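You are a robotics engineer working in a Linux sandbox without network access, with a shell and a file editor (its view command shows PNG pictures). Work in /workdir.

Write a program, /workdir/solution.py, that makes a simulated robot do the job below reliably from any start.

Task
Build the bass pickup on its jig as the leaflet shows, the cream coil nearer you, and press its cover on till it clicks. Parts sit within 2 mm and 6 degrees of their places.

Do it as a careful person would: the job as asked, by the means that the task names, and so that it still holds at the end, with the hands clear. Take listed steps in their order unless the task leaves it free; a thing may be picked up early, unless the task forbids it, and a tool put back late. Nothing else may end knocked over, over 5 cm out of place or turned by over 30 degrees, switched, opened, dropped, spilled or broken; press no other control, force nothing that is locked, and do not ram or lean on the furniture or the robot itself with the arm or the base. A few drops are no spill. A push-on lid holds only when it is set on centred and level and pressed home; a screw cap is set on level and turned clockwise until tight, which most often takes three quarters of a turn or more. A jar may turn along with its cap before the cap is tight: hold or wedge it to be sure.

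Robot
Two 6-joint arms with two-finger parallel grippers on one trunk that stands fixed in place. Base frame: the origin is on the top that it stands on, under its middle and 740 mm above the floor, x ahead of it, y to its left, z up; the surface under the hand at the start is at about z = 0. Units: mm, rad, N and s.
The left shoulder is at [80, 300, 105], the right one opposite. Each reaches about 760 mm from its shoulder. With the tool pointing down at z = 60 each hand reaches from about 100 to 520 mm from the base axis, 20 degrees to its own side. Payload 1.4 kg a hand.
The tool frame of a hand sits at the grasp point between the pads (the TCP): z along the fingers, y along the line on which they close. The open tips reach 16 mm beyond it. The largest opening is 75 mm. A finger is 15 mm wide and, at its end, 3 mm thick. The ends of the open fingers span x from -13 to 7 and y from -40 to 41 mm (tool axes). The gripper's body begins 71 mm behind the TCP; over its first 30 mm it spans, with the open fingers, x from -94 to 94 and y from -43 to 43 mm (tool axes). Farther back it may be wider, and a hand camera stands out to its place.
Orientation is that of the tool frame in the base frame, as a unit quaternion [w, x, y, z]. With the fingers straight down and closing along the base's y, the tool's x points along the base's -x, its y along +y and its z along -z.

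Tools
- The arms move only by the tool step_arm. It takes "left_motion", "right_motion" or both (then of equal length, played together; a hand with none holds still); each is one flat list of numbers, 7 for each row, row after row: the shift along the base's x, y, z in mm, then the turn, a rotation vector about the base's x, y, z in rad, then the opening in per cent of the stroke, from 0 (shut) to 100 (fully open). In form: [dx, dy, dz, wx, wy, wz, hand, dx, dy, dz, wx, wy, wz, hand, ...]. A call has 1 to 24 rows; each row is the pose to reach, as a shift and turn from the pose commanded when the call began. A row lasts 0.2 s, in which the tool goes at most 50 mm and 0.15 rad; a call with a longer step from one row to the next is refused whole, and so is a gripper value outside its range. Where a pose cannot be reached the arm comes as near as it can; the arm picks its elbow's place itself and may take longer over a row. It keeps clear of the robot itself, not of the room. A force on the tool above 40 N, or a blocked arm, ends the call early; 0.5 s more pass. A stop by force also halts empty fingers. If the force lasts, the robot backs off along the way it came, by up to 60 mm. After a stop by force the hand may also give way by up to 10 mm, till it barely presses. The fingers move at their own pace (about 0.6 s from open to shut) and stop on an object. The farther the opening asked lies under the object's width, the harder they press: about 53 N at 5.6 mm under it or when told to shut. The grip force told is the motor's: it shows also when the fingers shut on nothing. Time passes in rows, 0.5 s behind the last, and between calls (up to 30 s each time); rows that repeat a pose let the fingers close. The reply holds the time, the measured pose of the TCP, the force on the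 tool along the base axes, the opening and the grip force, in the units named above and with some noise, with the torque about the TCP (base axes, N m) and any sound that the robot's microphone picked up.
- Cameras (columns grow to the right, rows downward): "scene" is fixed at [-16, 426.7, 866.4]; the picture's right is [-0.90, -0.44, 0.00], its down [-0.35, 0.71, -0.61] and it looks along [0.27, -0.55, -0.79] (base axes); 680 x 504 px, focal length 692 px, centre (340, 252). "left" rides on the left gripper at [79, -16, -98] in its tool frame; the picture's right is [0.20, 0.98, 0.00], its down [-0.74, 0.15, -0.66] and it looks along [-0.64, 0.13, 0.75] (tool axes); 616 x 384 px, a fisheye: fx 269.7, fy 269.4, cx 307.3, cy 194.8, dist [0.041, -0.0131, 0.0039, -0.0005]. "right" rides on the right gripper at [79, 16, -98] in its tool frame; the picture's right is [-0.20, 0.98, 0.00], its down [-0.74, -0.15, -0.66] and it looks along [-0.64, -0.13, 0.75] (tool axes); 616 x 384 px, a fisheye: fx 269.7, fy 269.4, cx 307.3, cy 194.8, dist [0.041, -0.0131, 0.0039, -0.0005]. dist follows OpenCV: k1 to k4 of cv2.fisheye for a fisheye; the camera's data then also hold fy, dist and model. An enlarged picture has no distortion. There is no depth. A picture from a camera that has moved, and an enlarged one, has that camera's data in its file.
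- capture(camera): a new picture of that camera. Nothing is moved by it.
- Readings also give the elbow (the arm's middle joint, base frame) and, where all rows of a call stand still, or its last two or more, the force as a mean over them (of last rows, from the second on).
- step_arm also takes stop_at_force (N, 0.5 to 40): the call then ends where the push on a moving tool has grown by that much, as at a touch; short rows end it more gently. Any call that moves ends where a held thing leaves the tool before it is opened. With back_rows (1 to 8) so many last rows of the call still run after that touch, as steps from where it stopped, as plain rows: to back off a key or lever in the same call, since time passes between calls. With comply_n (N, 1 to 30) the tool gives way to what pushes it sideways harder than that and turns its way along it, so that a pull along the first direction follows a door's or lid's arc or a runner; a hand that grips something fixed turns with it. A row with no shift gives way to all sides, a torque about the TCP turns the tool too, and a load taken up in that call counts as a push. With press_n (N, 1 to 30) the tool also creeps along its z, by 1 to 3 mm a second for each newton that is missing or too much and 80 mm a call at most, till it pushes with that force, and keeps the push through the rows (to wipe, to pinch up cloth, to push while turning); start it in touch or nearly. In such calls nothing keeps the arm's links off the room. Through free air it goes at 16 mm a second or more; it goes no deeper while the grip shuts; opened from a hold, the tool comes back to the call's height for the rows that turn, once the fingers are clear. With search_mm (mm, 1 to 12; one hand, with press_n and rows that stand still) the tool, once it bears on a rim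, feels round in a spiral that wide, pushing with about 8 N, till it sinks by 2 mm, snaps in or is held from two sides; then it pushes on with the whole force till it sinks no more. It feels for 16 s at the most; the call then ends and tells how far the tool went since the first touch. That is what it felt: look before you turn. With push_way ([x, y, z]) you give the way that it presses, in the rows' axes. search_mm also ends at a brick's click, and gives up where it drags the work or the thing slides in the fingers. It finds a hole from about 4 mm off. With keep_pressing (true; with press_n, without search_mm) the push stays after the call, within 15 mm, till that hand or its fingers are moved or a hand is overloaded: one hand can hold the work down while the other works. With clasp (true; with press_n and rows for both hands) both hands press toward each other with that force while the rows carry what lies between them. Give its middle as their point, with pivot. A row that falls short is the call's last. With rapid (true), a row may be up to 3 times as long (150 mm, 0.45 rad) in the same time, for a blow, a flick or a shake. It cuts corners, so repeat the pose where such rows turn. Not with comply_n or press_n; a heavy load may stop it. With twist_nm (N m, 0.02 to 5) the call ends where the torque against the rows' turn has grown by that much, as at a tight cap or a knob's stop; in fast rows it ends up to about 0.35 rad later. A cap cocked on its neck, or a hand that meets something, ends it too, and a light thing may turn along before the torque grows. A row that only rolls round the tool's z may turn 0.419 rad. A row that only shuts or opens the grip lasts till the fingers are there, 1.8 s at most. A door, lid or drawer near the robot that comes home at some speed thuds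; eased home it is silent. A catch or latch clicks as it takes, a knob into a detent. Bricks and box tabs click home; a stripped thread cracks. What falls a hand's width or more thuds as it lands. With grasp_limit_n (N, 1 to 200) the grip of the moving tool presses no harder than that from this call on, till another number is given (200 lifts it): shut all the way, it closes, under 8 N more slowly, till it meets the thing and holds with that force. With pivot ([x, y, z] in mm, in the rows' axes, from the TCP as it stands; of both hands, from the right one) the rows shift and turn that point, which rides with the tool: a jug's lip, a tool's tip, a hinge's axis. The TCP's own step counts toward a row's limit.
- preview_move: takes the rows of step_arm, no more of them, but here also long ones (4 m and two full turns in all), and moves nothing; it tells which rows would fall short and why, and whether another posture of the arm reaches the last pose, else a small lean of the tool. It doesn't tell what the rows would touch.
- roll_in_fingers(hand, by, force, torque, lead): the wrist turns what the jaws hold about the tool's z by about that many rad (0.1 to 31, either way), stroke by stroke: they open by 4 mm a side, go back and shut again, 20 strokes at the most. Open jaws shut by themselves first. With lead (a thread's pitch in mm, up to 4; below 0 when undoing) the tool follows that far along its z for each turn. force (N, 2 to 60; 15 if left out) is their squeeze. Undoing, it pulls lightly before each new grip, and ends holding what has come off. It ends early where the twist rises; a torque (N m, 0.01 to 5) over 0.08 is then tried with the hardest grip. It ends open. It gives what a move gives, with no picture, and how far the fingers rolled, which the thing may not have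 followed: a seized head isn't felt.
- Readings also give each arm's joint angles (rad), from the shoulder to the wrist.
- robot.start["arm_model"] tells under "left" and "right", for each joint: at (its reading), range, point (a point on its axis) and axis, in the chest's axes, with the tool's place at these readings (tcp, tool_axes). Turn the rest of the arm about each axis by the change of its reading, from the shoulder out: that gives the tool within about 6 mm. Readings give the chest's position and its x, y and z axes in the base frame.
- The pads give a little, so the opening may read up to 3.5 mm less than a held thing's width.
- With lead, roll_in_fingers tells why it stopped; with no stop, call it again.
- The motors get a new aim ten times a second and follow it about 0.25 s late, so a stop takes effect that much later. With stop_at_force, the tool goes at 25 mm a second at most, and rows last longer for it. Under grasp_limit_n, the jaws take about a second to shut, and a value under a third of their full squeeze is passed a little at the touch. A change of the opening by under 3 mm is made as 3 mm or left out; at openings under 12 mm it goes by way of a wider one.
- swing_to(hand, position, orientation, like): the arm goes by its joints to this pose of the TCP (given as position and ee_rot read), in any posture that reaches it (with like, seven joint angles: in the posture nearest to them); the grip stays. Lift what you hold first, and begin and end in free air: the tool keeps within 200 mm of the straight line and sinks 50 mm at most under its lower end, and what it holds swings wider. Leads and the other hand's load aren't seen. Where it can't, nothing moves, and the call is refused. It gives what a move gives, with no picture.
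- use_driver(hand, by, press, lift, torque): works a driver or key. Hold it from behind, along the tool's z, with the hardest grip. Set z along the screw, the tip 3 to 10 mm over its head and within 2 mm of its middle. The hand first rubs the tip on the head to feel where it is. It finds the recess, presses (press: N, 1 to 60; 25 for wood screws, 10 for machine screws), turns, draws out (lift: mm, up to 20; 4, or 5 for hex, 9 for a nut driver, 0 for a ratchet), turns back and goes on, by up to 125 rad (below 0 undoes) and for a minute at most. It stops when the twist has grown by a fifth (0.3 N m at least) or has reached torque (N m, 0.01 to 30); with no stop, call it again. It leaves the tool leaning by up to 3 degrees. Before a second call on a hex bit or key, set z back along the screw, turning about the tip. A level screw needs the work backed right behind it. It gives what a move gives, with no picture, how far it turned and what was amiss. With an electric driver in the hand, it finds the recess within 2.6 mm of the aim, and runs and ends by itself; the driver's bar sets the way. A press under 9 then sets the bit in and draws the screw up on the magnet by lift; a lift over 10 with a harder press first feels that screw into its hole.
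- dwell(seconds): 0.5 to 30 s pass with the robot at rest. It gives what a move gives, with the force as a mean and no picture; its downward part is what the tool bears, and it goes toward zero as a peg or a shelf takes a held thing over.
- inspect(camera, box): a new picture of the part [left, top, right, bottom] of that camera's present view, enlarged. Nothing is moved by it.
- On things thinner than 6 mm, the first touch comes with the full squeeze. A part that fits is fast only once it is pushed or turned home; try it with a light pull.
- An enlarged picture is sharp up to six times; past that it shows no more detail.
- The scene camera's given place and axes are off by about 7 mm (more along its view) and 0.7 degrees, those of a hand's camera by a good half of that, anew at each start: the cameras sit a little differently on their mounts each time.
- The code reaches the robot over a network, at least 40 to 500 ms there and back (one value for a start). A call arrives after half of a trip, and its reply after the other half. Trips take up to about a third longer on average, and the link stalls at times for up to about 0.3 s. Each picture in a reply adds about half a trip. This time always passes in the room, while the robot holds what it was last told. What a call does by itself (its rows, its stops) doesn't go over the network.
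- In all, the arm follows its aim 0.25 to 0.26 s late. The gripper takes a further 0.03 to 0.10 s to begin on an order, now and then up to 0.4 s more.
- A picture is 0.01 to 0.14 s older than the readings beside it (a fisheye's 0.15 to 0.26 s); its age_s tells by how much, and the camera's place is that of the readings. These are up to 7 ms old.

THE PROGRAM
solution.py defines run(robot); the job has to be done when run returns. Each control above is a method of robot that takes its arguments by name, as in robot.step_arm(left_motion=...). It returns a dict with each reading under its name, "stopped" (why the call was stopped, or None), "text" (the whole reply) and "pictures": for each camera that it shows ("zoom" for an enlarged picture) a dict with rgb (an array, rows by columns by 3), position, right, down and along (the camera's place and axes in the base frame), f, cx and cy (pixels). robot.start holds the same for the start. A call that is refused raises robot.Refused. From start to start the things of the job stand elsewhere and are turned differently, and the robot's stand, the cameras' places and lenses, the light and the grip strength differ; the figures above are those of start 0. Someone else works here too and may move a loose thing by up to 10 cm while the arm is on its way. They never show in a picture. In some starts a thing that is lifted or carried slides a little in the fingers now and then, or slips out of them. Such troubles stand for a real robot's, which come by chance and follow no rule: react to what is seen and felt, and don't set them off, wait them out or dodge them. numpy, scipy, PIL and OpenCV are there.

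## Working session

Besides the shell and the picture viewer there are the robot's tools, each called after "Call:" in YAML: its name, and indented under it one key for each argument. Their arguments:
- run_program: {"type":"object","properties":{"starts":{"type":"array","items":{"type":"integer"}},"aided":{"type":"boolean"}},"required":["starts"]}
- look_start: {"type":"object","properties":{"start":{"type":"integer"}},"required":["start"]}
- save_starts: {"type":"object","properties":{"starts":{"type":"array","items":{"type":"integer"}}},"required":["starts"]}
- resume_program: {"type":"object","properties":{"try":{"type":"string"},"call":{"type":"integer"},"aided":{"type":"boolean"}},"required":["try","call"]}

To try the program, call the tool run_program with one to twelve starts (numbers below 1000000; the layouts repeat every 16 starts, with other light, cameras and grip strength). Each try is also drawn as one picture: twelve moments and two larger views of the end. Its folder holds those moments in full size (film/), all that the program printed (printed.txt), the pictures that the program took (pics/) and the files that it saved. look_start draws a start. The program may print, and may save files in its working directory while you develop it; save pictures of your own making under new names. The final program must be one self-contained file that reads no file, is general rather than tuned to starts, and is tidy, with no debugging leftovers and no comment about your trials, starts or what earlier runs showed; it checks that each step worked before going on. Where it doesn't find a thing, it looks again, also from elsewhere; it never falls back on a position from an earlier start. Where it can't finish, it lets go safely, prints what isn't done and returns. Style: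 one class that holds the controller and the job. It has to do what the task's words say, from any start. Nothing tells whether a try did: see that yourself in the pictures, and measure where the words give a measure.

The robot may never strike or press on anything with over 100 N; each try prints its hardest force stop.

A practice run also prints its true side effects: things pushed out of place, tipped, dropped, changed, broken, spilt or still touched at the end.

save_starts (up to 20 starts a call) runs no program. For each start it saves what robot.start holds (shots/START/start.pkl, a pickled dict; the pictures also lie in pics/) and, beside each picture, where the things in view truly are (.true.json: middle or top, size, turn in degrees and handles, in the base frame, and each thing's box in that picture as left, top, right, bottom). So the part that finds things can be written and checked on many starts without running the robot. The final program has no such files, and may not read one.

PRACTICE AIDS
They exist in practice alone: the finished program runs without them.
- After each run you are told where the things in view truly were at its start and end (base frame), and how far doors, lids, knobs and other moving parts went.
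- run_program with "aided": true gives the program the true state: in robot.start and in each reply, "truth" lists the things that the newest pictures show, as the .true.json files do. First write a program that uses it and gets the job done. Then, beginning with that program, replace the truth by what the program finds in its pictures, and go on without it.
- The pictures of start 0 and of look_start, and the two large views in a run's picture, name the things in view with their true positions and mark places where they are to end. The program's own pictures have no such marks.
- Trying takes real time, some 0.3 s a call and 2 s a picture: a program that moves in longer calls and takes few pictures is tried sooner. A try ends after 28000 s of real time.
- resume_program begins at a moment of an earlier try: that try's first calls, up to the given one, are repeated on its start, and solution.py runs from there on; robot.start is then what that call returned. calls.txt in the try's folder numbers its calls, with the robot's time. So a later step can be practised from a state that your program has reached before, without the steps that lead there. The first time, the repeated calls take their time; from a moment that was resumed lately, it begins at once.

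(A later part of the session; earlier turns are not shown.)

```bash
cd /workdir; cat dev/src/a_head.py dev/src/b_model.py
```

```text
"""Builds the bass pickup on its jig with the right arm, guided by the hand camera.

Lengths are in mm and poses are 4 x 4 matrices. A part's frame lies in the middle of its
underside with x along it. The hand frame has the tool's axes and lies at the fingers' end.
"""
from functools import lru_cache
from itertools import product
from types import SimpleNamespace as Record

import cv2
import numpy as np
from scipy import fft
from scipy.optimize import least_squares
from scipy.spatial.transform import Rotation

cv2.setNumThreads(1)
norm = np.linalg.norm


# ---------------------------------------------------------------------------- geometry

def expm(vector):
    return cv2.Rodrigues(np.asarray(vector, float))[0]


def logm(R):
    sine = np.array([R[2, 1] - R[1, 2], R[0, 2] - R[2, 0], R[1, 0] - R[0, 1]]) / 2
    angle = np.arctan2(norm(sine), (np.trace(R) - 1) / 2)
    if angle > 3.1:
        return cv2.Rodrigues(np.ascontiguousarray(R))[0].ravel()
    return sine / np.sinc(angle / np.pi)


def frame(R=np.eye(3), p=(0, 0, 0)):
    M = np.eye(4)
    M[:3, :3], M[:3, 3] = R, p
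    return M


def shift(x=0.0, y=0.0, z=0.0):
    return frame(p=(x, y, z))


def turn(yaw=0.0, pitch=0.0, roll=0.0):
    """A rotation about z, the new y and the new x, in degrees."""
    a = np.radians([yaw, pitch, roll])
    return frame(expm([0, 0, a[0]]) @ expm([0, a[1], 0]) @ expm([a[2], 0, 0]))


def inv(M):
    return frame(M[:3, :3].T, -M[:3, :3].T @ M[:3, 3])


def apply(M, points):
    return np.asarray(points, float) @ M[:3, :3].T + M[:3, 3]


def nudge(M, d):
    """M moved by a shift and a rotation vector in its own axes."""
    return M @ frame(expm(d[3:]), d[:3])


def offset(A, B):
    """The nudge that takes A to B."""
    D = inv(A) @ B
    return np.r_[D[:3, 3], logm(D[:3, :3])]


def squared(axes):
    """The rotation nearest to three rounded axes."""
    U, _, V = np.linalg.svd(np.array(axes, float).T)
    return U @ V


def heading(M):
    return np.degrees(np.arctan2(M[1, 0], M[0, 0]))


def lean(M):
    return np.degrees(np.arccos(np.clip(M[2, 2], -1, 1)))


def lies(M):
    return lean(M) > 45


def steepness(hand):
    """A cost for a hand that does not point straight down."""
    return ((180 - lean(hand)) / 16) ** 2


def same_place(A, B, slack=1):
    return norm(offset(A, B) * [1, 1, 1, 40, 40, 40]) < 6 * slack


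def spread(xy, z, tilt, yaw):
    """Standard deviations of a pose from mm and degrees."""
    return np.r_[xy, xy, z, np.radians([tilt, tilt, yaw])]


def corners(x, y, low, high):
    return np.array(list(product((-x, x), (-y, y), (low, high))), float)


# ------------------------------------------------------------------------- edge models
# A row holds a point, the edge's direction, the normal of the wall at it, and its kind:
# a TOP edge shows from everywhere above, a FOOT edge only where its wall faces the camera.

TOP, FOOT = 0, 1
POLE_PLACES = (-28.5, -9.5, 9.5, 28.5)
ROW = 11.5
SHEET = 2.1
JIG = 18


def outline(points, normals, z, kind):
    zero = np.zeros(len(points))
    return np.c_[points, zero + z, -normals[:, 1], normals[:, 0], zero, normals, zero, zero + kind]


def ring(x, y, radius, z, count, kind=TOP):
    a = (np.arange(count) + 0.5) * 2 * np.pi / count
    normals = np.c_[np.cos(a), np.sin(a)]
    return outline(normals * radius + [x, y], normals, z, kind)


def line(a, b, z, count, kind=TOP):
    along = np.subtract(b, a)
    points = a + np.outer((np.arange(count) + 0.5) / count, along)
    return outline(points, np.tile([along[1], -along[0]], (count, 1)) / norm(along), z, kind)


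def rounded(x, y, radius, z, counts, kind=TOP):
    """A rectangle with round corners; counts are for a long side, a short side and a corner."""
    arcs = ring(0, 0, radius, z, 4 * counts[2], kind) if counts[2] else np.zeros((0, 10))
    arcs[:, :2] += np.sign(arcs[:, :2]) * [x - radius, y - radius]
    rows = [arcs]
    for s in (1, -1):
        rows.append(line((s * (radius - x), -s * y), (s * (x - radius), -s * y), z, counts[0], kind))
        if counts[1]:
            rows.append(line((s * x, s * (radius - y)), (s * x, s * (y - radius)), z, counts[1], kind))
    return np.vstack(rows)


def strut(a, b, count):
    """An edge of any direction."""
    along = np.subtract(b, a)
    points = a + np.outer(np.linspace(0.1, 0.9, count), along)
    return np.c_[points, np.tile(along / norm(along), (count, 1)), np.zeros((count, 4))]


def carried(M, edges):
    R = M[:3, :3].T
    return np.c_[apply(M, edges[:, :3]), edges[:, 3:6] @ R, edges[:, 6:9] @ R, edges[:, 9]]


def jig_edges():
    screws = [ring(x, y, 3.97, JIG + 0.9, 16) for x in (-66, 66) for y in (-36, 36)]
    return np.vstack([rounded(74.75, 44.75, 4, JIG, (36, 22, 0))] + screws)


def plate_edges():
    rows = [rounded(49, 27.1, 3, SHEET, (30, 0, 2)), rounded(62, 7, 4, SHEET, (1, 0, 3))[:12]]
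    for s in (1, -1):
        for a, b, count in (((49, -24), (49, -7.5), 6), ((49, 7.5), (49, 24), 6), ((49.5, -7), (58, -7), 4),
                            ((58, 7), (49.5, 7), 4), ((62, -3), (62, 3), 3)):
            rows.append(line(s * np.array(a), s * np.array(b), SHEET, count))
    top = np.vstack(rows)
    foot = top.copy()
    foot[:, 2], foot[:, 9] = 0, FOOT
    return np.vstack([top, foot, ring(-56, 0, 2.4, SHEET, 14), ring(56, 0, 2.4, SHEET, 14)])


def coil_edges():
    rims = [rounded(44.15, 11.05, 11.05, z, (24, 0, 6), kind) for z, kind in ((13, TOP), (11.5, FOOT), (0, FOOT))]
    return np.vstack(rims + [ring(x, 0, 4.95, 13, 20) for x in POLE_PLACES]
                     + [ring(x, 0, 1.7, 13, 12) for x in (-39.15, 39.15)])


def cover_edges():
    rims = [rounded(48, 26, 4, z, (30, 16, 3), kind) for z, kind in ((22, TOP), (0, FOOT))]
    return np.vstack(rims + [ring(x, y, 5.62, 22, 16) for x in POLE_PLACES for y in (-ROW, ROW)])


def bar_edges(half_width):
    return np.vstack([rounded(34, half_width, 0.6, z, (20, 10, 0), kind) for z, kind in ((6, TOP), (0, FOOT))])


def pole_edges(eye):
    """A pole as it shows from this point of its own frame. Its mirroring shaft counts for little."""
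    bearing = np.arctan2(eye[1], eye[0])
    half = np.arccos(min(4.75 / max(norm(eye[:2]), 1e-6), 1))
    sides = [4.75 * np.array([np.cos(a), np.sin(a)]) for a in (bearing - half, bearing + half)]
    faint, clear = [strut(np.r_[side, 0], np.r_[side, 24], 12) for side in sides], []
    for face, rim, in_view in ((24, 23.05, eye[2] > 24), (0, 0.95, eye[2] < 0)):
        near = ring(0, 0, 4.75, rim, 24)
        (clear if in_view else faint).append(near[near[:, 6:8] @ eye[:2] > 0])
        if in_view:
            clear.append(ring(0, 0, 3.85, face, 24))
    faint = np.vstack(faint)
    faint[:, 6:9], faint[:, 9] = eye / norm(eye), FOOT
    return np.vstack([faint] + clear)


def finger_edges(gap):
    """The fingers' edges that the hand camera sees, in the hand frame."""
    inner, outer, knee, root, rear, heel, back = np.array([
        (5.43, -0.03, -1.96), (5.67, 2.77, -0.84), (5.93, 7.65, -29.06), (6.3, 26.72, -75.12),
        (-5.18, 0.08, -1.64), (-17.75, 0.09, -15.49), (-34.17, 1.2, -33.59)])
    fingers = []
    for side, least_gap in ((-1, 10), (1, 70)):
        rows = [strut(outer, knee, 16), strut(knee, knee + 0.75 * (root - knee), 14),
                strut(0.8 * inner + 0.2 * outer, 0.2 * inner + 0.8 * outer, 2)]
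        if gap > least_gap:
            rows += [strut(inner, rear, 6), strut(rear, heel, 8), strut(heel, back, 12)]
        rows = np.vstack(rows)
        rows[:, 1] += gap / 2
        rows[:, [1, 4]] *= side
        fingers.append(rows)
    return np.vstack(fingers)


# ------------------------------------------------------------------------------ solids
# A block is an upright box with rounded sides: its middle, its half sizes and the radius.

def block(x, y, top, radius=0.0, at=(0, 0)):
    return [*at, top / 2, x, y, top / 2, radius]


BARS = ("magnet", "spacer")


def new_thing(kind, pose):
    return Record(kind=kind, pose=pose, built=False, rating=0, misses=0, grasp=None)


def pole_middle(pose):
    return apply(pose, (0, 0, 12))


def span(part, grasp):
    """How wide a part is between fingers that hold it in this way."""
    return 2 * KINDS[part.kind].blocks[0][3 + np.abs(grasp[1, :3]).argmax()]


def distances(thing, points):
    """How far each point lies outside a thing; negative inside."""
    blocks = np.array(KINDS[thing.kind].blocks)
    over = np.abs(apply(inv(thing.pose), points)[..., None, :] - blocks[:, :3]) - blocks[:, 3:6]
    flat = over[..., :2] + blocks[:, 6:]
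    flat = norm(np.maximum(flat, 0), axis=-1) + np.minimum(flat.max(-1), 0) - blocks[:, 6]
    return np.maximum(flat, over[..., 2]).min(-1)


def hidden_by(thing, eye, points):
    """Which points a thing hides from the eye, or nearly so."""
    rays = (eye - points) / norm(eye - points, axis=1, keepdims=True)
    samples = points[:, None] + rays[:, None] * np.arange(2, 80, 2.5)[:, None]
    return (distances(thing, samples + [0, 0, 0.6]) < 0.6).any(1)


# The height, the span in x and the thickness of a finger, from its end upward.
FINGER = np.array([(0, -5.5, 5.8, 2.8), (-29, -30, 6, 7.7), (-56, -60, 6.3, 19), (-70, -97, 7, 27), (-82, -97, 8, 28)])


def hand_bodies(gap):
    """Convex pieces of the hand that may show in its camera."""
    bodies = [np.array(list(product((-92, 9), (-45, 45), (-75, -100))), float)]
    for side in (-1, 1):
        cuts = [[(x, side * (gap / 2 + y), z) for x in (rear, front) for y in (0, thick)]
                for z, rear, front, thick in FINGER]
        bodies += [np.array(a + b) for a, b in zip(cuts, cuts[1:])]
    return bodies


@lru_cache
def hand_cloud(gap):
    """Points on the fingers, the gripper's body, the camera and the wrist."""
    points = []
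    for z in np.r_[0:-12:-3, -12:-45:-6, -45:-71:-12.5]:
        rear, front, thick = (np.interp(-z, -FINGER[:, 0], FINGER[:, k]) for k in (1, 2, 3))
        xs = np.linspace(rear, front, int((front - rear) / (4 - z / 8)) + 2)
        points += [(x, side * (gap / 2 + y), z) for x in xs for y in (0, thick) for side in (-1, 1)]
    points += product(np.linspace(-97, 8, 6), np.linspace(-44, 44, 5), (-78, -117))
    points += product((70, 86, 102), (0, 16, 32), (-101, -133))
    points += product((-80, -44, -8), (-36, 36), (-170, -230))
    return np.array(points)


def beads(a, b, radius, count=8):
    """A capsule as a row of spheres."""
    return np.c_[np.linspace(a, b, count), np.full(count, radius)]


# What the robot keeps apart: its right shoulder and its trunk, and its hand with the fingers shut.
BODY = np.vstack([beads((68, -377, 49), (68, -223, 49), 22, 16), beads((60, -300, 96), (60, -300, 158), 56),
                  beads((0, 0, 0), (0, 0, 34), 41), beads((-4, 0, 86), (-92, 0, 257), 25, 16)])
HAND = np.vstack([beads((-2, -2, -21), (-85, 16, -91), 26), beads((-2, 2, -21), (-85, -16, -91), 26),
                  beads((-52, 0, -107), (-16, 0, -107), 53), beads((95, 19, -83), (94, 35, -113), 0)])


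def crowding(hand, gap):
    """A cost for a hand that the robot may not let so near its body."""
    points = apply(hand, HAND[:, :3] + np.outer(np.repeat([1, -1, 0, 0], 8), [0, gap / 2, 0]))
    room = norm(points[:, None] - BODY[:, :3], axis=2) - HAND[:, 3:] - BODY[:, 3]
    return max(15 - room.min(), 0) ** 2 / 5


def lifted(hand, height):
    """A pose this much above another; it lies aslant, along the fingers' faces, where the robot's body overhangs."""
    ways = [slope * np.cross(hand[:3, 1], (0, 0, 1)) + (0, 0, 1) for slope in (0, -0.5, 0.5, -1, 1, -1.5, 1.5)]
    way = min(ways, key=lambda way: 10 * norm(way) + sum(crowding(shift(*h * way) @ hand, 25) for h in (12, 24, 36)))
    return shift(*height * way) @ hand


# ------------------------------------------------------------------------------- parts
# top: the height of its upper face. level: where that face is looked for. face: points on it.
# tint: bounds of its brightness, green to red, blue to green and purple to green, against the jig's wood.
# grip: the height that the fingers' end goes down to. band: how far under and over that they may end.
# leeway: how far off its middle it may be taken. squeeze: the grip's force in N.
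# lead: how far above its seat it meets what guides it. caught: under which height it is in that guide.
# drop: from how high it may be let go. proud: how high it may be felt to stand when it is home.

DARK = ((0.12, 1.1, 1.22, 0.98), (0.95, 1.5, 1.75, 2))


def patch(xs, ys, z):
    return np.array(list(product(xs, ys, [z])), float)


def bar(half_width, count, tint):
    return Record(edges=bar_edges(half_width), blocks=[block(34, half_width, 6)], count=count, width=2 * half_width,
                  top=6, level=21, face=patch(range(-28, 29, 4), [0], 6), tint=tint,
                  grip=1.8, band=(0.6, 1.1), leeway=12, squeeze=35, lead=2, caught=0.8, drop=0.4, proud=1)


def coil(grip, band, tint):
    return Record(edges=coil_edges(), blocks=[block(44.1, 11, 13, 11)], count=1, width=22,
                  top=13, level=13, face=patch(range(-36, 37, 6), (-8, 8), 13), tint=tint,
                  grip=grip, band=band, leeway=12, squeeze=35, lead=6, caught=4.9, drop=4.2, proud=1.2)


KINDS = {
    "plate": Record(edges=plate_edges(), count=1, width=54,
                    blocks=[block(49, 27, SHEET, 3), block(62, 7, SHEET, 4)]
                    + [block(1.5, 1.5, SHEET + 12, 1.5, at) for at in product((-39.2, 39.2), (-ROW, ROW))],
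                    top=SHEET, level=8, face=patch(range(-40, 41, 8), range(-20, 21, 8), SHEET),
                    tint=((0.35, 0.88, 0.3, 0), (2.5, 1.35, 1, 2)),
                    grip=-0.8, band=(1.7, 1), leeway=8, squeeze=45, lead=6, caught=3.8, drop=3, proud=1.2),
    "cover": Record(edges=cover_edges(), blocks=[block(48, 26, 22, 4)], count=1, width=52,
                    top=22, level=22, face=patch(range(-40, 41, 8), (-21, 0, 21), 22), tint=DARK,
                    grip=9, band=(2.5, 2.5), leeway=12, squeeze=25, lead=21, caught=8, drop=6),
    "black coil": coil(5, (1.5, 2), DARK),
    "cream coil": coil(10, (0.9, 0.8), ((0.9, 1.08, 1.02, 0), (2.3, 1.42, 1.6, 2))),
    "magnet": bar(6, 1, DARK),
    "spacer": bar(2.5, 2, ((0.7, 1.05, 0.95, 0), (2, 1.35, 1.27, 2))),
    "pole": Record(blocks=[block(4.75, 4.75, 24, 4.75)], width=9.5, top=24,
                   grip=16, band=(2, 1.6), squeeze=30, lead=19, caught=15.5, drop=13, proud=1.5),
    "jig": Record(edges=jig_edges(), face=patch(range(-70, 71, 5), (-42, -38, 38, 42), JIG),
                  blocks=[block(75, 45, JIG, 4)] + [block(2, 2, JIG + 6, 2, (x, 0)) for x in (-56, 56)]),
    "mat": Record(edges=rounded(190, 62, 2, 8, (60, 24, 0)),
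                  blocks=[block(190, 62, 8), block(62, 39, 15, 0, (128, 15))]
                  + [block(4, 21, 15, 0, (x, 34)) for x in (-148, -88)]),
    "bench": Record(blocks=[block(2000, 2000, 50)]),
    "trunk": Record(blocks=[block(66, 66, 50, 66), block(52, 52, 112, 52)]
                    + [block(38, 38, top, 38, (x, 0)) for x, top in ((-20, 150), (-50, 200), (-80, 260), (-120, 900))]),
    "shoulder": Record(blocks=[block(45, 45, 130, 30), block(36, 98, 6)]),
}

# The leaflet's steps: a part, what it goes on and its place there. The jig's y points away from the robot.
STEPS = [("plate", "jig", shift(z=JIG)), ("magnet", "plate", shift(z=SHEET)),
         *[("spacer", "plate", shift(0, y, SHEET)) for y in (19.5, -19.5)],
         ("black coil", "plate", shift(0, ROW, SHEET + 6)), ("cream coil", "plate", shift(0, -ROW, SHEET + 6)),
         *[("pole", coil, shift(x, 0, -6)) for coil in ("black coil", "cream coil") for x in POLE_PLACES],
         ("cover", "plate", shift(z=SHEET))]
```

```bash
cd /workdir; cat dev/src/c_vision.py dev/src/d_arm.py
```

```text
# ------------------------------------------------------------------------------ vision

def make_view(picture):
    """A picture made ready for measuring; its camera is where the robot reads it."""
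    camera = frame(squared([picture["right"], picture["down"], picture["along"]]), picture["position"])
    return Record(rgb=cv2.GaussianBlur(picture["rgb"].astype(np.float32), (0, 0), 0.6), f=picture["f"],
                  centre=np.array([picture["cx"], picture["cy"]]) - 0.5, camera=camera,
                  mask=np.zeros(picture["rgb"].shape[:2], np.uint8))


def project(view, points):
    """Pixels of points that are given in the camera's frame."""
    return view.f * points[..., :2] / np.maximum(points[..., 2:], 1) + view.centre


def pixels(view, points):
    return project(view, apply(inv(view.camera), points))


def on_plane(view, pixel, z):
    ray = np.r_[(pixel - view.centre) / view.f, 1] @ view.camera[:3, :3].T
    return view.camera[:3, 3] + ray * (z - view.camera[2, 3]) / min(ray[2], -0.05)


def masked(view, bodies, margin=3):
    """The view's mask with the outlines of these convex bodies added."""
    mask = view.mask.copy()
    for body in bodies:
        hull = cv2.convexHull(np.rint(np.clip(pixels(view, body), -3000, 3000)).astype(np.int32))
        cv2.fillConvexPoly(mask, hull, 1)
        cv2.polylines(mask, [hull], True, 1, 2 * margin)
    return mask


def in_sight(mask, u):
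    size = np.array(mask.shape[::-1])
    cell = np.clip(np.rint(u), 0, size - 1).astype(int)
    return ((u > 3) & (u < size - 4)).all(-1) & (mask[cell[..., 1], cell[..., 0]] == 0)


def visible_edges(view, pose, edges, mask):
    """The model's points that the camera sees: rows, camera coordinates, pixels, image normals."""
    seen = inv(view.camera) @ pose
    X = apply(seen, edges[:, :3])
    u = project(view, X)
    along = project(view, X + 0.05 * edges[:, 3:6] @ seen[:3, :3].T) - u
    along /= norm(along, axis=1, keepdims=True) + 1e-12
    eye = inv(seen)[:3, 3] - edges[:, :3]
    facing = (eye * edges[:, 6:9]).sum(1) / norm(eye, axis=1)
    ok = in_sight(mask, u) & ((edges[:, 9] == TOP) | (facing > 0.15))
    return edges[ok], X[ok], u[ok], np.c_[along[:, 1], -along[:, 0]][ok]


def nearest_edges(view, u, normals, reach):
    """How far along its normal each pixel lies from the likeliest edge, and a weight for it."""
    steps = np.arange(-np.ceil(2.5 * reach + 2), np.ceil(2.5 * reach + 2) + 0.01, 0.5)
    along = np.c_[-normals[:, 1], normals[:, 0]]
    profile = 0
    for side in (-1.5, 0, 1.5):
        xy = (u[:, None] + side * along[:, None] + steps[None, :, None] * normals[:, None]).astype(np.float32)
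        profile = profile + cv2.remap(view.rgb, xy[..., 0], xy[..., 1], cv2.INTER_CUBIC,
                                      borderMode=cv2.BORDER_REPLICATE) / 3
    slope = norm(profile[:, 2:] - profile[:, :-2], axis=2)
    contrast = slope[:, 1:-1] * 8 / np.sqrt(np.maximum(profile[:, 2:-2].mean(2), 0) + 6)
    peak = (slope[:, 1:-1] >= slope[:, :-2]) & (slope[:, 1:-1] > slope[:, 2:]) & (contrast > 2)
    steps = steps[2:-2]
    score = peak * np.sqrt(np.minimum(contrast, 25)) * np.exp(-0.5 * (steps / (1.3 * reach)) ** 2)
    best, rows = score.argmax(1), np.arange(len(u))
    a, b, c = (slope[rows, best + k] for k in range(3))
    gap = steps[best] + 0.25 * np.clip((a - c) / np.minimum(a - 2 * b + c, -1e-6), -1, 1)
    return gap, peak[rows, best] * contrast[rows, best] / (contrast[rows, best] + 4)


def fit_edges(view, pose, edges, sigma, mask=None, reach=4, mean=None):
    """Moves a model onto the picture's edges, held near `mean` by the deviations `sigma`.

    The result tells the pose, the share of the visible model that lies on edges, the number of
    visible points, and the information that the picture gave about the pose.
    """
    mask = view.mask if mask is None else mask
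    mean = pose if mean is None else mean
    prior = np.diag(1 / sigma ** 2)
    for scale in [s for s in (12, 9, 6, 4, 3, 2, 1.5, 1, 1, 0.8) if s <= reach]:
        model, X, u, normals = visible_edges(view, pose, edges, mask)
        if len(u) < 8:
            return Record(pose=pose, share=0.0, count=0, information=prior * 0)
        gap, weight = nearest_edges(view, u, normals, scale)
        pull = np.c_[normals, -(normals * X[:, :2]).sum(1) / X[:, 2]] * view.f / X[:, 2:]
        pull = pull @ view.camera[:3, :3].T @ pose[:3, :3]
        J = np.c_[pull, np.cross(model[:, :3], pull)]
        home, step = offset(pose, mean), np.zeros(6)
        for _ in range(4):
            w = weight / (1 + ((gap - J @ step) / (0.6 * scale)) ** 2) ** 2 / scale ** 2
            information = (J.T * w) @ J
            step = np.linalg.solve(information + prior, (J.T * w) @ gap + prior @ home)
        pose = nudge(pose, step)
    share = np.average((weight > 0) & (np.abs(gap - J @ step) < 1), weights=1 - 0.75 * model[:, 9])
    return Record(pose=pose, share=share, count=len(u), information=information)


def directions(rgb, blur):
    """Edge directions as complex numbers of twice the normal's angle; strong edges reach 1."""
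    tone = np.sqrt(rgb + 6) * 16
    detail = cv2.GaussianBlur(tone, (0, 0), 0.7) - 0.9 * cv2.GaussianBlur(tone, (0, 0), 2.5)
    slope = (cv2.Sobel(detail, -1, 1, 0) + 1j * cv2.Sobel(detail, -1, 0, 1)) / 8
    field = (slope ** 2).sum(2)
    field /= np.abs(field) + 4
    return cv2.GaussianBlur(field.real.copy(), (0, 0), blur) + 1j * cv2.GaussianBlur(field.imag.copy(), (0, 0), blur)


def slide_onto(view, pose, edges, mask, radius, scales=(1,)):
    """The pose, moved across the line of sight by up to `radius` pixels, that best meets edges."""
    field = directions(view.rgb, 1.5) * (mask == 0)
    grid = np.arange(-radius, radius + 1, 2)
    moves = np.array(list(product(grid, grid)))
    eye, options = view.camera[:3, 3], []
    for scale in scales:
        near = frame(pose[:3, :3], eye + (pose[:3, 3] - eye) / scale)
        _, _, u, normals = visible_edges(view, near, edges, mask)
        if len(u) < 8:
            continue
        cells = np.clip(np.rint(u).astype(int) + moves[:, None], 0, np.array(mask.shape[::-1]) - 1)
        score = (field[cells[..., 1], cells[..., 0]] @ (normals[:, 0] - 1j * normals[:, 1]) ** 2).real / len(u)
        depth = apply(inv(view.camera), near[:3, 3])[2]
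        options.append((score.max(), shift(*view.camera[:3, :2] @ moves[score.argmax()] * depth / view.f) @ near))
    return max(options, key=lambda option: option[0])[1] if options else pose


def fit_around(view, pose, edges, sigma, reach):
    """Fits a model where it is expected and, if that leaves doubt, a little way around."""
    fit = fit_edges(view, pose, edges, sigma, reach=reach)
    if fit.share < 0.8:
        other = fit_edges(view, slide_onto(view, pose, edges, view.mask, 30), edges, sigma, reach=3)
        fit = other if other.share > fit.share + 0.05 else fit
    return fit


def plan_view(view, z, size=480):
    """The view as a map of the level z at 1 mm a pixel: its corner, its tones, where it is valid."""
    ahead = on_plane(view, view.centre - [0, 0.2 * view.f], z)
    corner = np.r_[ahead[:2] - size / 2, z]
    grid = np.stack(np.meshgrid(np.arange(size), np.arange(size), [0]), -1)[:, :, 0] + corner
    u = pixels(view, grid).astype(np.float32)
    density = view.f / norm(ahead - view.camera[:3, 3])
    rgb = cv2.GaussianBlur(view.rgb, (0, 0), 0.4 * density) if density > 1.6 else view.rgb
    plan = cv2.remap(rgb, u[..., 0], u[..., 1], cv2.INTER_LINEAR, borderMode=cv2.BORDER_REPLICATE)
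    return corner, plan, in_sight(view.mask, u)


def match_outline(view, edges, z, count, scales, likely=lambda rgb: 1):
    """The best level poses, with their scores, of a part whose top edges lie near the level z.

    `likely` tells from the colours where its middle can be.
    """
    top = edges[edges[:, 9] == TOP]
    corner, plan, valid = plan_view(view, z)
    spectrum = fft.fft2(directions(plan, 1.6) * valid)
    best, choice = np.zeros(valid.shape), np.zeros(valid.shape, int)
    trials = list(product(range(0, 180, 5), scales))
    for k, (yaw, scale) in enumerate(trials):
        spin = np.exp(1j * np.radians(yaw))
        points = (top[:, 0] + 1j * top[:, 1]) * spin * scale
        stencil = np.zeros(valid.shape, np.complex64)
        np.add.at(stencil, (np.rint(points.imag).astype(int), np.rint(points.real).astype(int)),
                  ((top[:, 6] + 1j * top[:, 7]) * spin) ** 2 / len(top))
        score = fft.ifft2(spectrum * fft.fft2(stencil).conj()).real
        choice[score > best] = k
        best = np.maximum(best, score)
    best *= likely(plan)
    found, eye = [], view.camera[:3, 3]
    for _ in range(count):
        row, column = np.unravel_index(best.argmax(), best.shape)
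        yaw, scale = trials[choice[row, column]]
        middle = eye + (corner + [column, row, 0] - eye) / scale
        found.append((best[row, column], shift(*middle) @ turn(yaw) @ shift(z=-np.median(top[:, 2]))))
        cv2.circle(best, (int(column), int(row)), 14, 0, -1)
    return found


def weight_of(information, floor):
    """A matrix that whitens a pose's misfit, which is never trusted beyond the deviations `floor`."""
    variance = np.linalg.inv(information + np.eye(6) * 1e-3) + np.diag(floor ** 2)
    return np.linalg.cholesky(np.linalg.inv(variance)).T


def colour_at(view, points):
    """The middle colour of the points that are in sight."""
    u = pixels(view, points)
    cells = np.rint(u[in_sight(view.mask, u)]).astype(int)
    return np.median(view.rgb[cells[:, 1], cells[:, 0]], axis=0) + 1 if len(cells) else np.full(3, np.nan)


def overhead(views, grid, feature):
    """A feature of the colours at a grid of points, from the views that look down on them most steeply."""
    total, weight = np.zeros(grid.shape[:2]), np.full(grid.shape[:2], 1e-3)
    for view in views:
        X = apply(inv(view.camera), grid)
        u = project(view, X).astype(np.float32)
        seen = cv2.GaussianBlur(cv2.erode(in_sight(view.mask, u).astype(np.float32), np.ones((9, 9))), (0, 0), 2)
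        w = seen * ((view.camera[2, 3] - grid[..., 2]) / norm(X, axis=2)) ** 5
        total += w * cv2.remap(feature(view.rgb), u[..., 0], u[..., 1], cv2.INTER_LINEAR)
        weight += w
    return (total / weight).astype(np.float32), np.minimum(10 * weight, 1)


def stands_out(image, yaw, half):
    """How much brighter than all its sides a pole's end, or a stripe of this half length, is at each pixel."""
    x, y = np.meshgrid(np.arange(-22, 23), np.arange(-22, 23))
    along, across = x * np.cos(yaw) + y * np.sin(yaw), y * np.cos(yaw) - x * np.sin(yaw)
    beyond = np.abs(along) - half
    gap = np.hypot(np.maximum(beyond, 0), across)

    def mean(region):
        return cv2.filter2D(image, -1, (region / region.sum()).astype(np.float32))

    ends = beyond > np.abs(across)
    sides = (ends & (along > 0), ends & (along < 0), ~ends & (across >= 0), ~ends & (across <= 0))
    around = np.array([mean(side & (gap > 6.5) & (gap < 9.5)) for side in sides])
    inside = np.minimum(mean((gap < 3.2) & (along >= 0)), mean((gap < 3.2) & (along <= 0)))
    return inside - (around.max(0) + around.mean(0)) / 2


# ---------------------------------------------------------------------------- the robot

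DOWN = np.diag([-1.0, 1, -1, 1])
TIP = shift(z=16)
JOINTS = [0, 1, 3, 4, 5, 6]
WIDE, CLOSE, FINGERS = [130, 0, 486, 300], [170, 45, 446, 300], [180, 80, 436, 330]
TILTS = (0, 10, 18, 25, 32, 39, 45, -10, -20, -28)
CRUISE = 56
GIVE = 0.055
ON_ITS_SIDE = 4.55

# A fading shake of the joints that frees them from their friction and play.
SHAKE = np.outer([1, -0.8, 0.6, -0.45, 0.3, -0.2, 0.1, 0], [6, -6, 6, -10, 10, 12]) / 1000

# Radius and bearing from the shoulder, yaw and outward tilt of the tool, and its height.
SURVEY = ((290, -20, -75, 10, 170), (410, 0, 0, 10, 135), (425, 22, -45, 12, 125), (440, 42, -75, 10, 135),
          (370, 40, -75, 10, 170), (370, 62, -75, 0, 120), (400, 60, 75, 10, 150), (210, 30, 0, 0, 150),
          (170, 50, 45, 0, 135), (170, 85, -75, 10, 150), (150, 120, -75, 10, 150), (210, -10, 0, 0, 150))


def lying_grasp(tilt, along=16):
    """A grasp of a lying pole with the fingers' end on the ground, `tilt` degrees off the pole's axis."""
    return inv(shift(5.6 * np.cos(np.radians(tilt)) - 4.4, 0, along) @ turn(0, tilt) @ DOWN)


class PickupBuilder:
    """Moves the right arm, keeps a map of the bench and builds the pickup."""

    class Setback(Exception):
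        """A step went wrong in a way that may allow another attempt."""

    def __init__(self, robot):
        self.robot = robot
        self.troubles = (self.Setback, robot.Refused, ValueError)
        self.reading = robot.start
        model = robot.start["arm_model"]["right"]
        chest = np.array(robot.start["chest position"])
        self.zero, self.limits = np.array(model["at"])[JOINTS], np.array(model["range"])[JOINTS]
        self.pivots = np.array(model["point"])[JOINTS] + chest
        self.axes = np.array([axis / norm(axis) for axis in np.array(model["axis"])[JOINTS]])
        self.rest = frame(squared(model["tool_axes"]), model["tcp"] + chest) @ TIP
        self.shoulder = shift(*self.pivots[0, :2])
        self.errors = np.zeros(6)
        self.opening = 75.0
        self.held = None
        self.jig = None
        self.views = []
        self.wood = None
        self.tried = []
        self.clicked = False
        self.borders = []
        self.body = [new_thing("trunk", np.eye(4)), new_thing("shoulder", self.shoulder)]
        self.things = [new_thing("bench", shift(z=-50))] + self.body
        self.take_in(robot.start)
        self.mount = inv(self.hand) @ make_view(robot.start["pictures"]["right"]).camera

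    # ------------------------------------------------------------------ kinematics

    def chain(self, q):
        """The hand's pose, and the points and directions of the joints' axes."""
        M, pivots, axes = np.eye(4), [], []
        for pivot, axis, angle in zip(self.pivots, self.axes, q - self.zero):
            pivots.append(apply(M, pivot))
            axes.append(M[:3, :3] @ axis)
            R = expm(axis * angle)
            M = M @ frame(R, pivot - R @ pivot)
        return M @ self.rest, np.array(pivots), np.array(axes)

    def pose_at(self, q):
        return self.chain(q)[0]

    def solve(self, pose, q=None):
        """The joints that bring the hand to a pose, or nearest to it."""
        if q is None:
            out = pose[:2, 3] - self.shoulder[:2, 3]
            bearing = np.arctan2(out[1], out[0])
            yaw = (np.arctan2(-pose[0, 1], pose[1, 1]) - bearing + np.pi) % (2 * np.pi) - np.pi
            q = self.zero + np.r_[bearing * self.axes[0, 2], 0, 0, 0, 0, yaw * self.axes[5, 2]]
        for _ in range(25):
            M, pivots, axes = self.chain(q)
            miss = np.r_[pose[:3, 3] - M[:3, 3], 200 * logm(pose[:3, :3] @ M[:3, :3].T)]
            if np.abs(miss).max() < 0.002:
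                break
            J = np.vstack([np.cross(axes, M[:3, 3] - pivots).T, 200 * axes.T])
            step = np.linalg.solve(J.T @ J + np.eye(6), J.T @ miss)
            q = q + step * min(1, 0.4 / np.abs(step).max())
        return q

    def within_reach(self, pose, margin=0.05):
        q = self.solve(pose)
        M, pivots, _ = self.chain(q)
        slack = norm(np.diff(pivots[1:4], axis=0), axis=1).sum() - norm(pivots[3] - pivots[1])
        room = np.ptp(self.limits, axis=1) / 2 - np.abs(q - self.errors - self.limits.mean(1))
        return norm(offset(M, pose)) < 0.01 and slack > 160 * margin and room.min() > margin and room[5] > 0.12

    def raised(self, hand, height):
        """A pose this much above another, drawn back toward the shoulder where the arm is too short."""
        inward = self.shoulder[:2, 3] - hand[:2, 3]
        poses = (shift(*slope * height * inward / norm(inward)) @ lifted(hand, height) for slope in (0, 0.3, 0.6, 1))
        return next((pose for pose in poses if self.within_reach(pose, 0.02)), None)

    # ---------------------------------------------------------------------- motion

    def take_in(self, reply):
        """Works out from a reply where the joints and the hand are."""
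        self.reading = reply
        w, *xyz = reply["right_ee_rot"]
        read = frame(Rotation.from_quat([*xyz, w]).as_matrix(), reply["right_position"]) @ TIP
        self.q = self.solve(read, np.array(reply["right_joint angles"])[JOINTS])
        self.hand = self.pose_at(self.q + self.errors)
        self.gap = reply["right_opening"]
        if self.held:
            self.held.pose = self.hand @ self.held.grasp

    def rows(self, start, poses):
        """Poses of the hand as the rows of a call that begins at `start`; their turn may go on past a half turn."""
        start, *poses = [pose @ inv(TIP) for pose in [start] + poses]
        rows, spin = [], np.zeros(3)
        for pose in poses:
            least = logm(pose[:3, :3] @ start[:3, :3].T)
            spin = min((least, least * (1 - 2 * np.pi / max(norm(least), 1))), key=lambda other: norm(other - spin))
            rows += [*pose[:3, 3] - start[:3, 3], *spin, self.opening / 0.75]
        return np.array(rows).tolist()

    def play(self, poses, **options):
        """Runs through poses as the arm reads them; tells whether nothing stopped it."""
        poses = [self.pose_at(self.q)] + poses
        for k in range(0, len(poses) - 1, 24):
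            self.take_in(self.robot.step_arm(right_motion=self.rows(poses[k], poses[k + 1:k + 25]), **options))
            self.clicked |= any(sound in self.reading["text"] for sound in ("snap", "click"))
            self.odd(options)  #D
            self.check_grip()
            if self.reading["stopped"] or "out of reach" in self.reading["text"]:
                return False
        return True

    def check_grip(self):
        part = self.held
        if part and (self.gap < span(part, part.grasp) - 4.2 or "left the tool" in self.reading["text"]):
            self.held = None
            self.forget(part)
            raise self.Setback(f"the {part.kind} slipped out of the fingers")

    def as_read(self, pose):
        return self.solve(pose) - self.errors

    def glide(self, pose, pace=25, shake=False, **options):
        """Moves the hand along a straight line, `pace` mm to a row."""
        q = self.as_read(pose)
        start = self.pose_at(self.q)
        way = offset(start, self.pose_at(q))
        count = int(max(norm(way[:3]) / pace, norm(way[3:]) / 0.1)) + 1
        poses = [nudge(start, way * k / count) for k in range(1, count + 1)]
        if shake:
            poses += [self.pose_at(q + row) for row in SHAKE]
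        return self.play(poses + poses[-1:], **options)

    def bear_down(self, force, moves=(np.eye(4),) * 8):
        """Pushes down while the hand runs through these moves in its own frame."""
        start = self.hand
        self.play([self.pose_at(self.as_read(start @ move)) for move in moves], press_n=force, push_way=[0, 0, -1])

    def touch_down(self, force=3):
        """Lets the hand sink till it bears on something; gives the level at which it just touches."""
        for _ in range(5):
            before = self.hand[2, 3]
            self.bear_down(force)
            if abs(self.hand[2, 3] - before) < 0.3:
                break
        self.note("  touch", _, self.hand[2, 3], self.reading["right_wrist_force"])  #D
        return self.hand[2, 3] + GIVE * self.reading["right_wrist_force"][2]

    def swing(self, *stations):
        """Moves through joint readings, all joints together."""
        poses = []
        for a, b in zip((self.q,) + stations, stations):
            fine = [self.pose_at(q) for q in np.linspace(a, b, 13)]
            ways = [offset(A, B) for A, B in zip(fine, fine[1:])]
            count = int(12 * max(max(norm(way[:3]) / 38, norm(way[3:]) / 0.13) for way in ways)) + 1
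            poses += [self.pose_at(q) for q in np.linspace(a, b, count + 1)[1:]]
        return self.play(poses + poses[-1:])

    def rise(self):
        """Lifts the hand, and what it holds, above everything on the bench."""
        missing = CRUISE - apply(self.hand, self.cloud())[:, 2].min()
        if missing > 4:
            heights = [h for h in np.linspace(missing, 0, 6)[:-1] if self.within_reach(lifted(self.hand, h), 0.015)]
            height = max(heights, default=missing / 5)
            self.glide(lifted(self.hand, height), 14)
            rest = self.raised(self.hand, missing - height) if missing - height > 4 else None
            if rest is not None:
                self.glide(rest, 14)

    def sweep(self, stations):
        """Joint readings along a way from the present ones, and the hand's points at each."""
        path = np.vstack([np.linspace(a, b, 8)[1:] for a, b in zip((self.q,) + stations, stations)])
        cloud = self.cloud()[::3]
        return path, np.array([apply(self.pose_at(q + self.errors), cloud) for q in path])

    def tucked(self, q):
        """These readings with the hand drawn in to the shoulder, where it passes the trunk at any bearing."""
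        return np.r_[q[0], self.solve(self.shoulder @ shift(135, 0, 90) @ DOWN)[1:5], q[5]]

    def ways(self, pose):
        """Ways for the joints to a pose: those that keep clearest of things, and one past the shoulder."""
        goal, groups, ways = self.as_read(pose), np.array([0, 1, 1, 1, 1, 2]), []
        higher = [self.raised(end, 70) for end in (self.hand, pose)]
        ends = [(self.q, goal, 0)]
        if all(end is not None for end in higher):
            ends.append((*map(self.as_read, higher), 8))
        for (a, b, detour), first in product(ends, list(product((False, True), repeat=3))[:-1]):
            stations = (self.q, a, np.where(np.array(first)[groups], b, a), b, goal)
            stations = tuple(q for before, q in zip(stations, stations[1:]) if norm(q - before) > 0) or (goal,)
            points = self.sweep(stations)[1]
            lack = np.maximum(15 - np.minimum(self.clearance(points, self.held), self.headroom(points)).min(1), 0)
            ways.append((lack.max() + lack.mean() + detour + 4 * any(first), stations))
        ways = [stations for _, stations in sorted(ways, key=lambda way: way[0])]
        return ways[:2] + [(self.tucked(self.q), self.tucked(goal), goal)]

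    def near_body(self, path):
        points = np.array([apply(self.pose_at(q + self.errors), hand_cloud(75)) for q in path])
        return min(distances(thing, points).min() for thing in self.body) < 35

    def permits(self, stations):
        """Whether the robot would go this way; it is asked where the hand comes near its body."""
        path = self.sweep(stations)[0]
        if not self.near_body(path):
            return True
        rows = self.rows(self.pose_at(self.q), [self.pose_at(q) for q in path[::-1][::len(path) // 24 + 1][::-1]])
        verdict = self.robot.preview_move(right_motion=rows)["text"]
        self.note("preview", verdict[:170])  #D
        return "short" not in verdict

    def route(self, pose, onward=()):
        """A way to a pose that the robot permits, and from there on through further readings; or None."""
        return next((way for way in self.ways(pose) if self.permits(way + onward)), None)

    def travel(self, pose):
        """Goes to a pose in free air."""
        self.rise()
        for _ in range(2):
            way = self.route(pose)
            if way is None:
                self.swing(self.tucked(self.q))
            elif self.swing(*way) or norm(self.hand[:3, 3] - pose[:3, 3]) < 20:
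                return
        raise self.Setback("the hand did not get where it was sent")

    def set_opening(self, width, **options):
        self.opening = float(np.clip(width, 0, 75))
        self.play([self.pose_at(self.q)] * 2, **options)

    def park_left_arm(self):
        way = np.r_[np.subtract([280, 430, 150], self.reading["left_position"]), 0, 0, 0.5]
        rows = [np.r_[way * k / 6, 100] for k in range(1, 7)]
        self.take_in(self.robot.step_arm(left_motion=np.concatenate(rows).tolist()))

    # --------------------------------------------------------------------- the map

    def cloud(self):
        """Points of the hand and of what it holds."""
        points = hand_cloud(self.gap)
        if self.held:
            x, y, z = KINDS[self.held.kind].blocks[0][3:6]
            points = np.vstack([np.repeat(apply(self.held.grasp, corners(x, y, 0, 2 * z)), 3, axis=0), points])
        return points

    def clearance(self, points, but=None):
        """How far each point lies from the nearest thing other than `but`."""
        return np.min([distances(thing, points) for thing in self.things if thing is not but], axis=0)

    def inland(self, points, ahead=0, beside=0):
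        """How far points lie inside the bench's borders, with some room added beyond each."""
        rooms = [distance - points @ normal + (ahead if normal[0] > 0.7 else beside)
                 for normal, distance in self.borders]
        return np.min(rooms + [np.full(points.shape[:-1], 1000)], axis=0)

    def headroom(self, points):
        """How far points lie from what may stand beyond the borders: a leaning leaflet ahead, bottles at the side."""
        z = points[..., 2]
        return self.inland(points, 0.6 * z, 33 + 3 * np.maximum(z - 95, 0))

    def parts(self, kind, built=False):
        return [thing for thing in self.things if thing.kind == kind and thing.built == built]

    def forget(self, part):
        self.things = [thing for thing in self.things if thing is not part]
```

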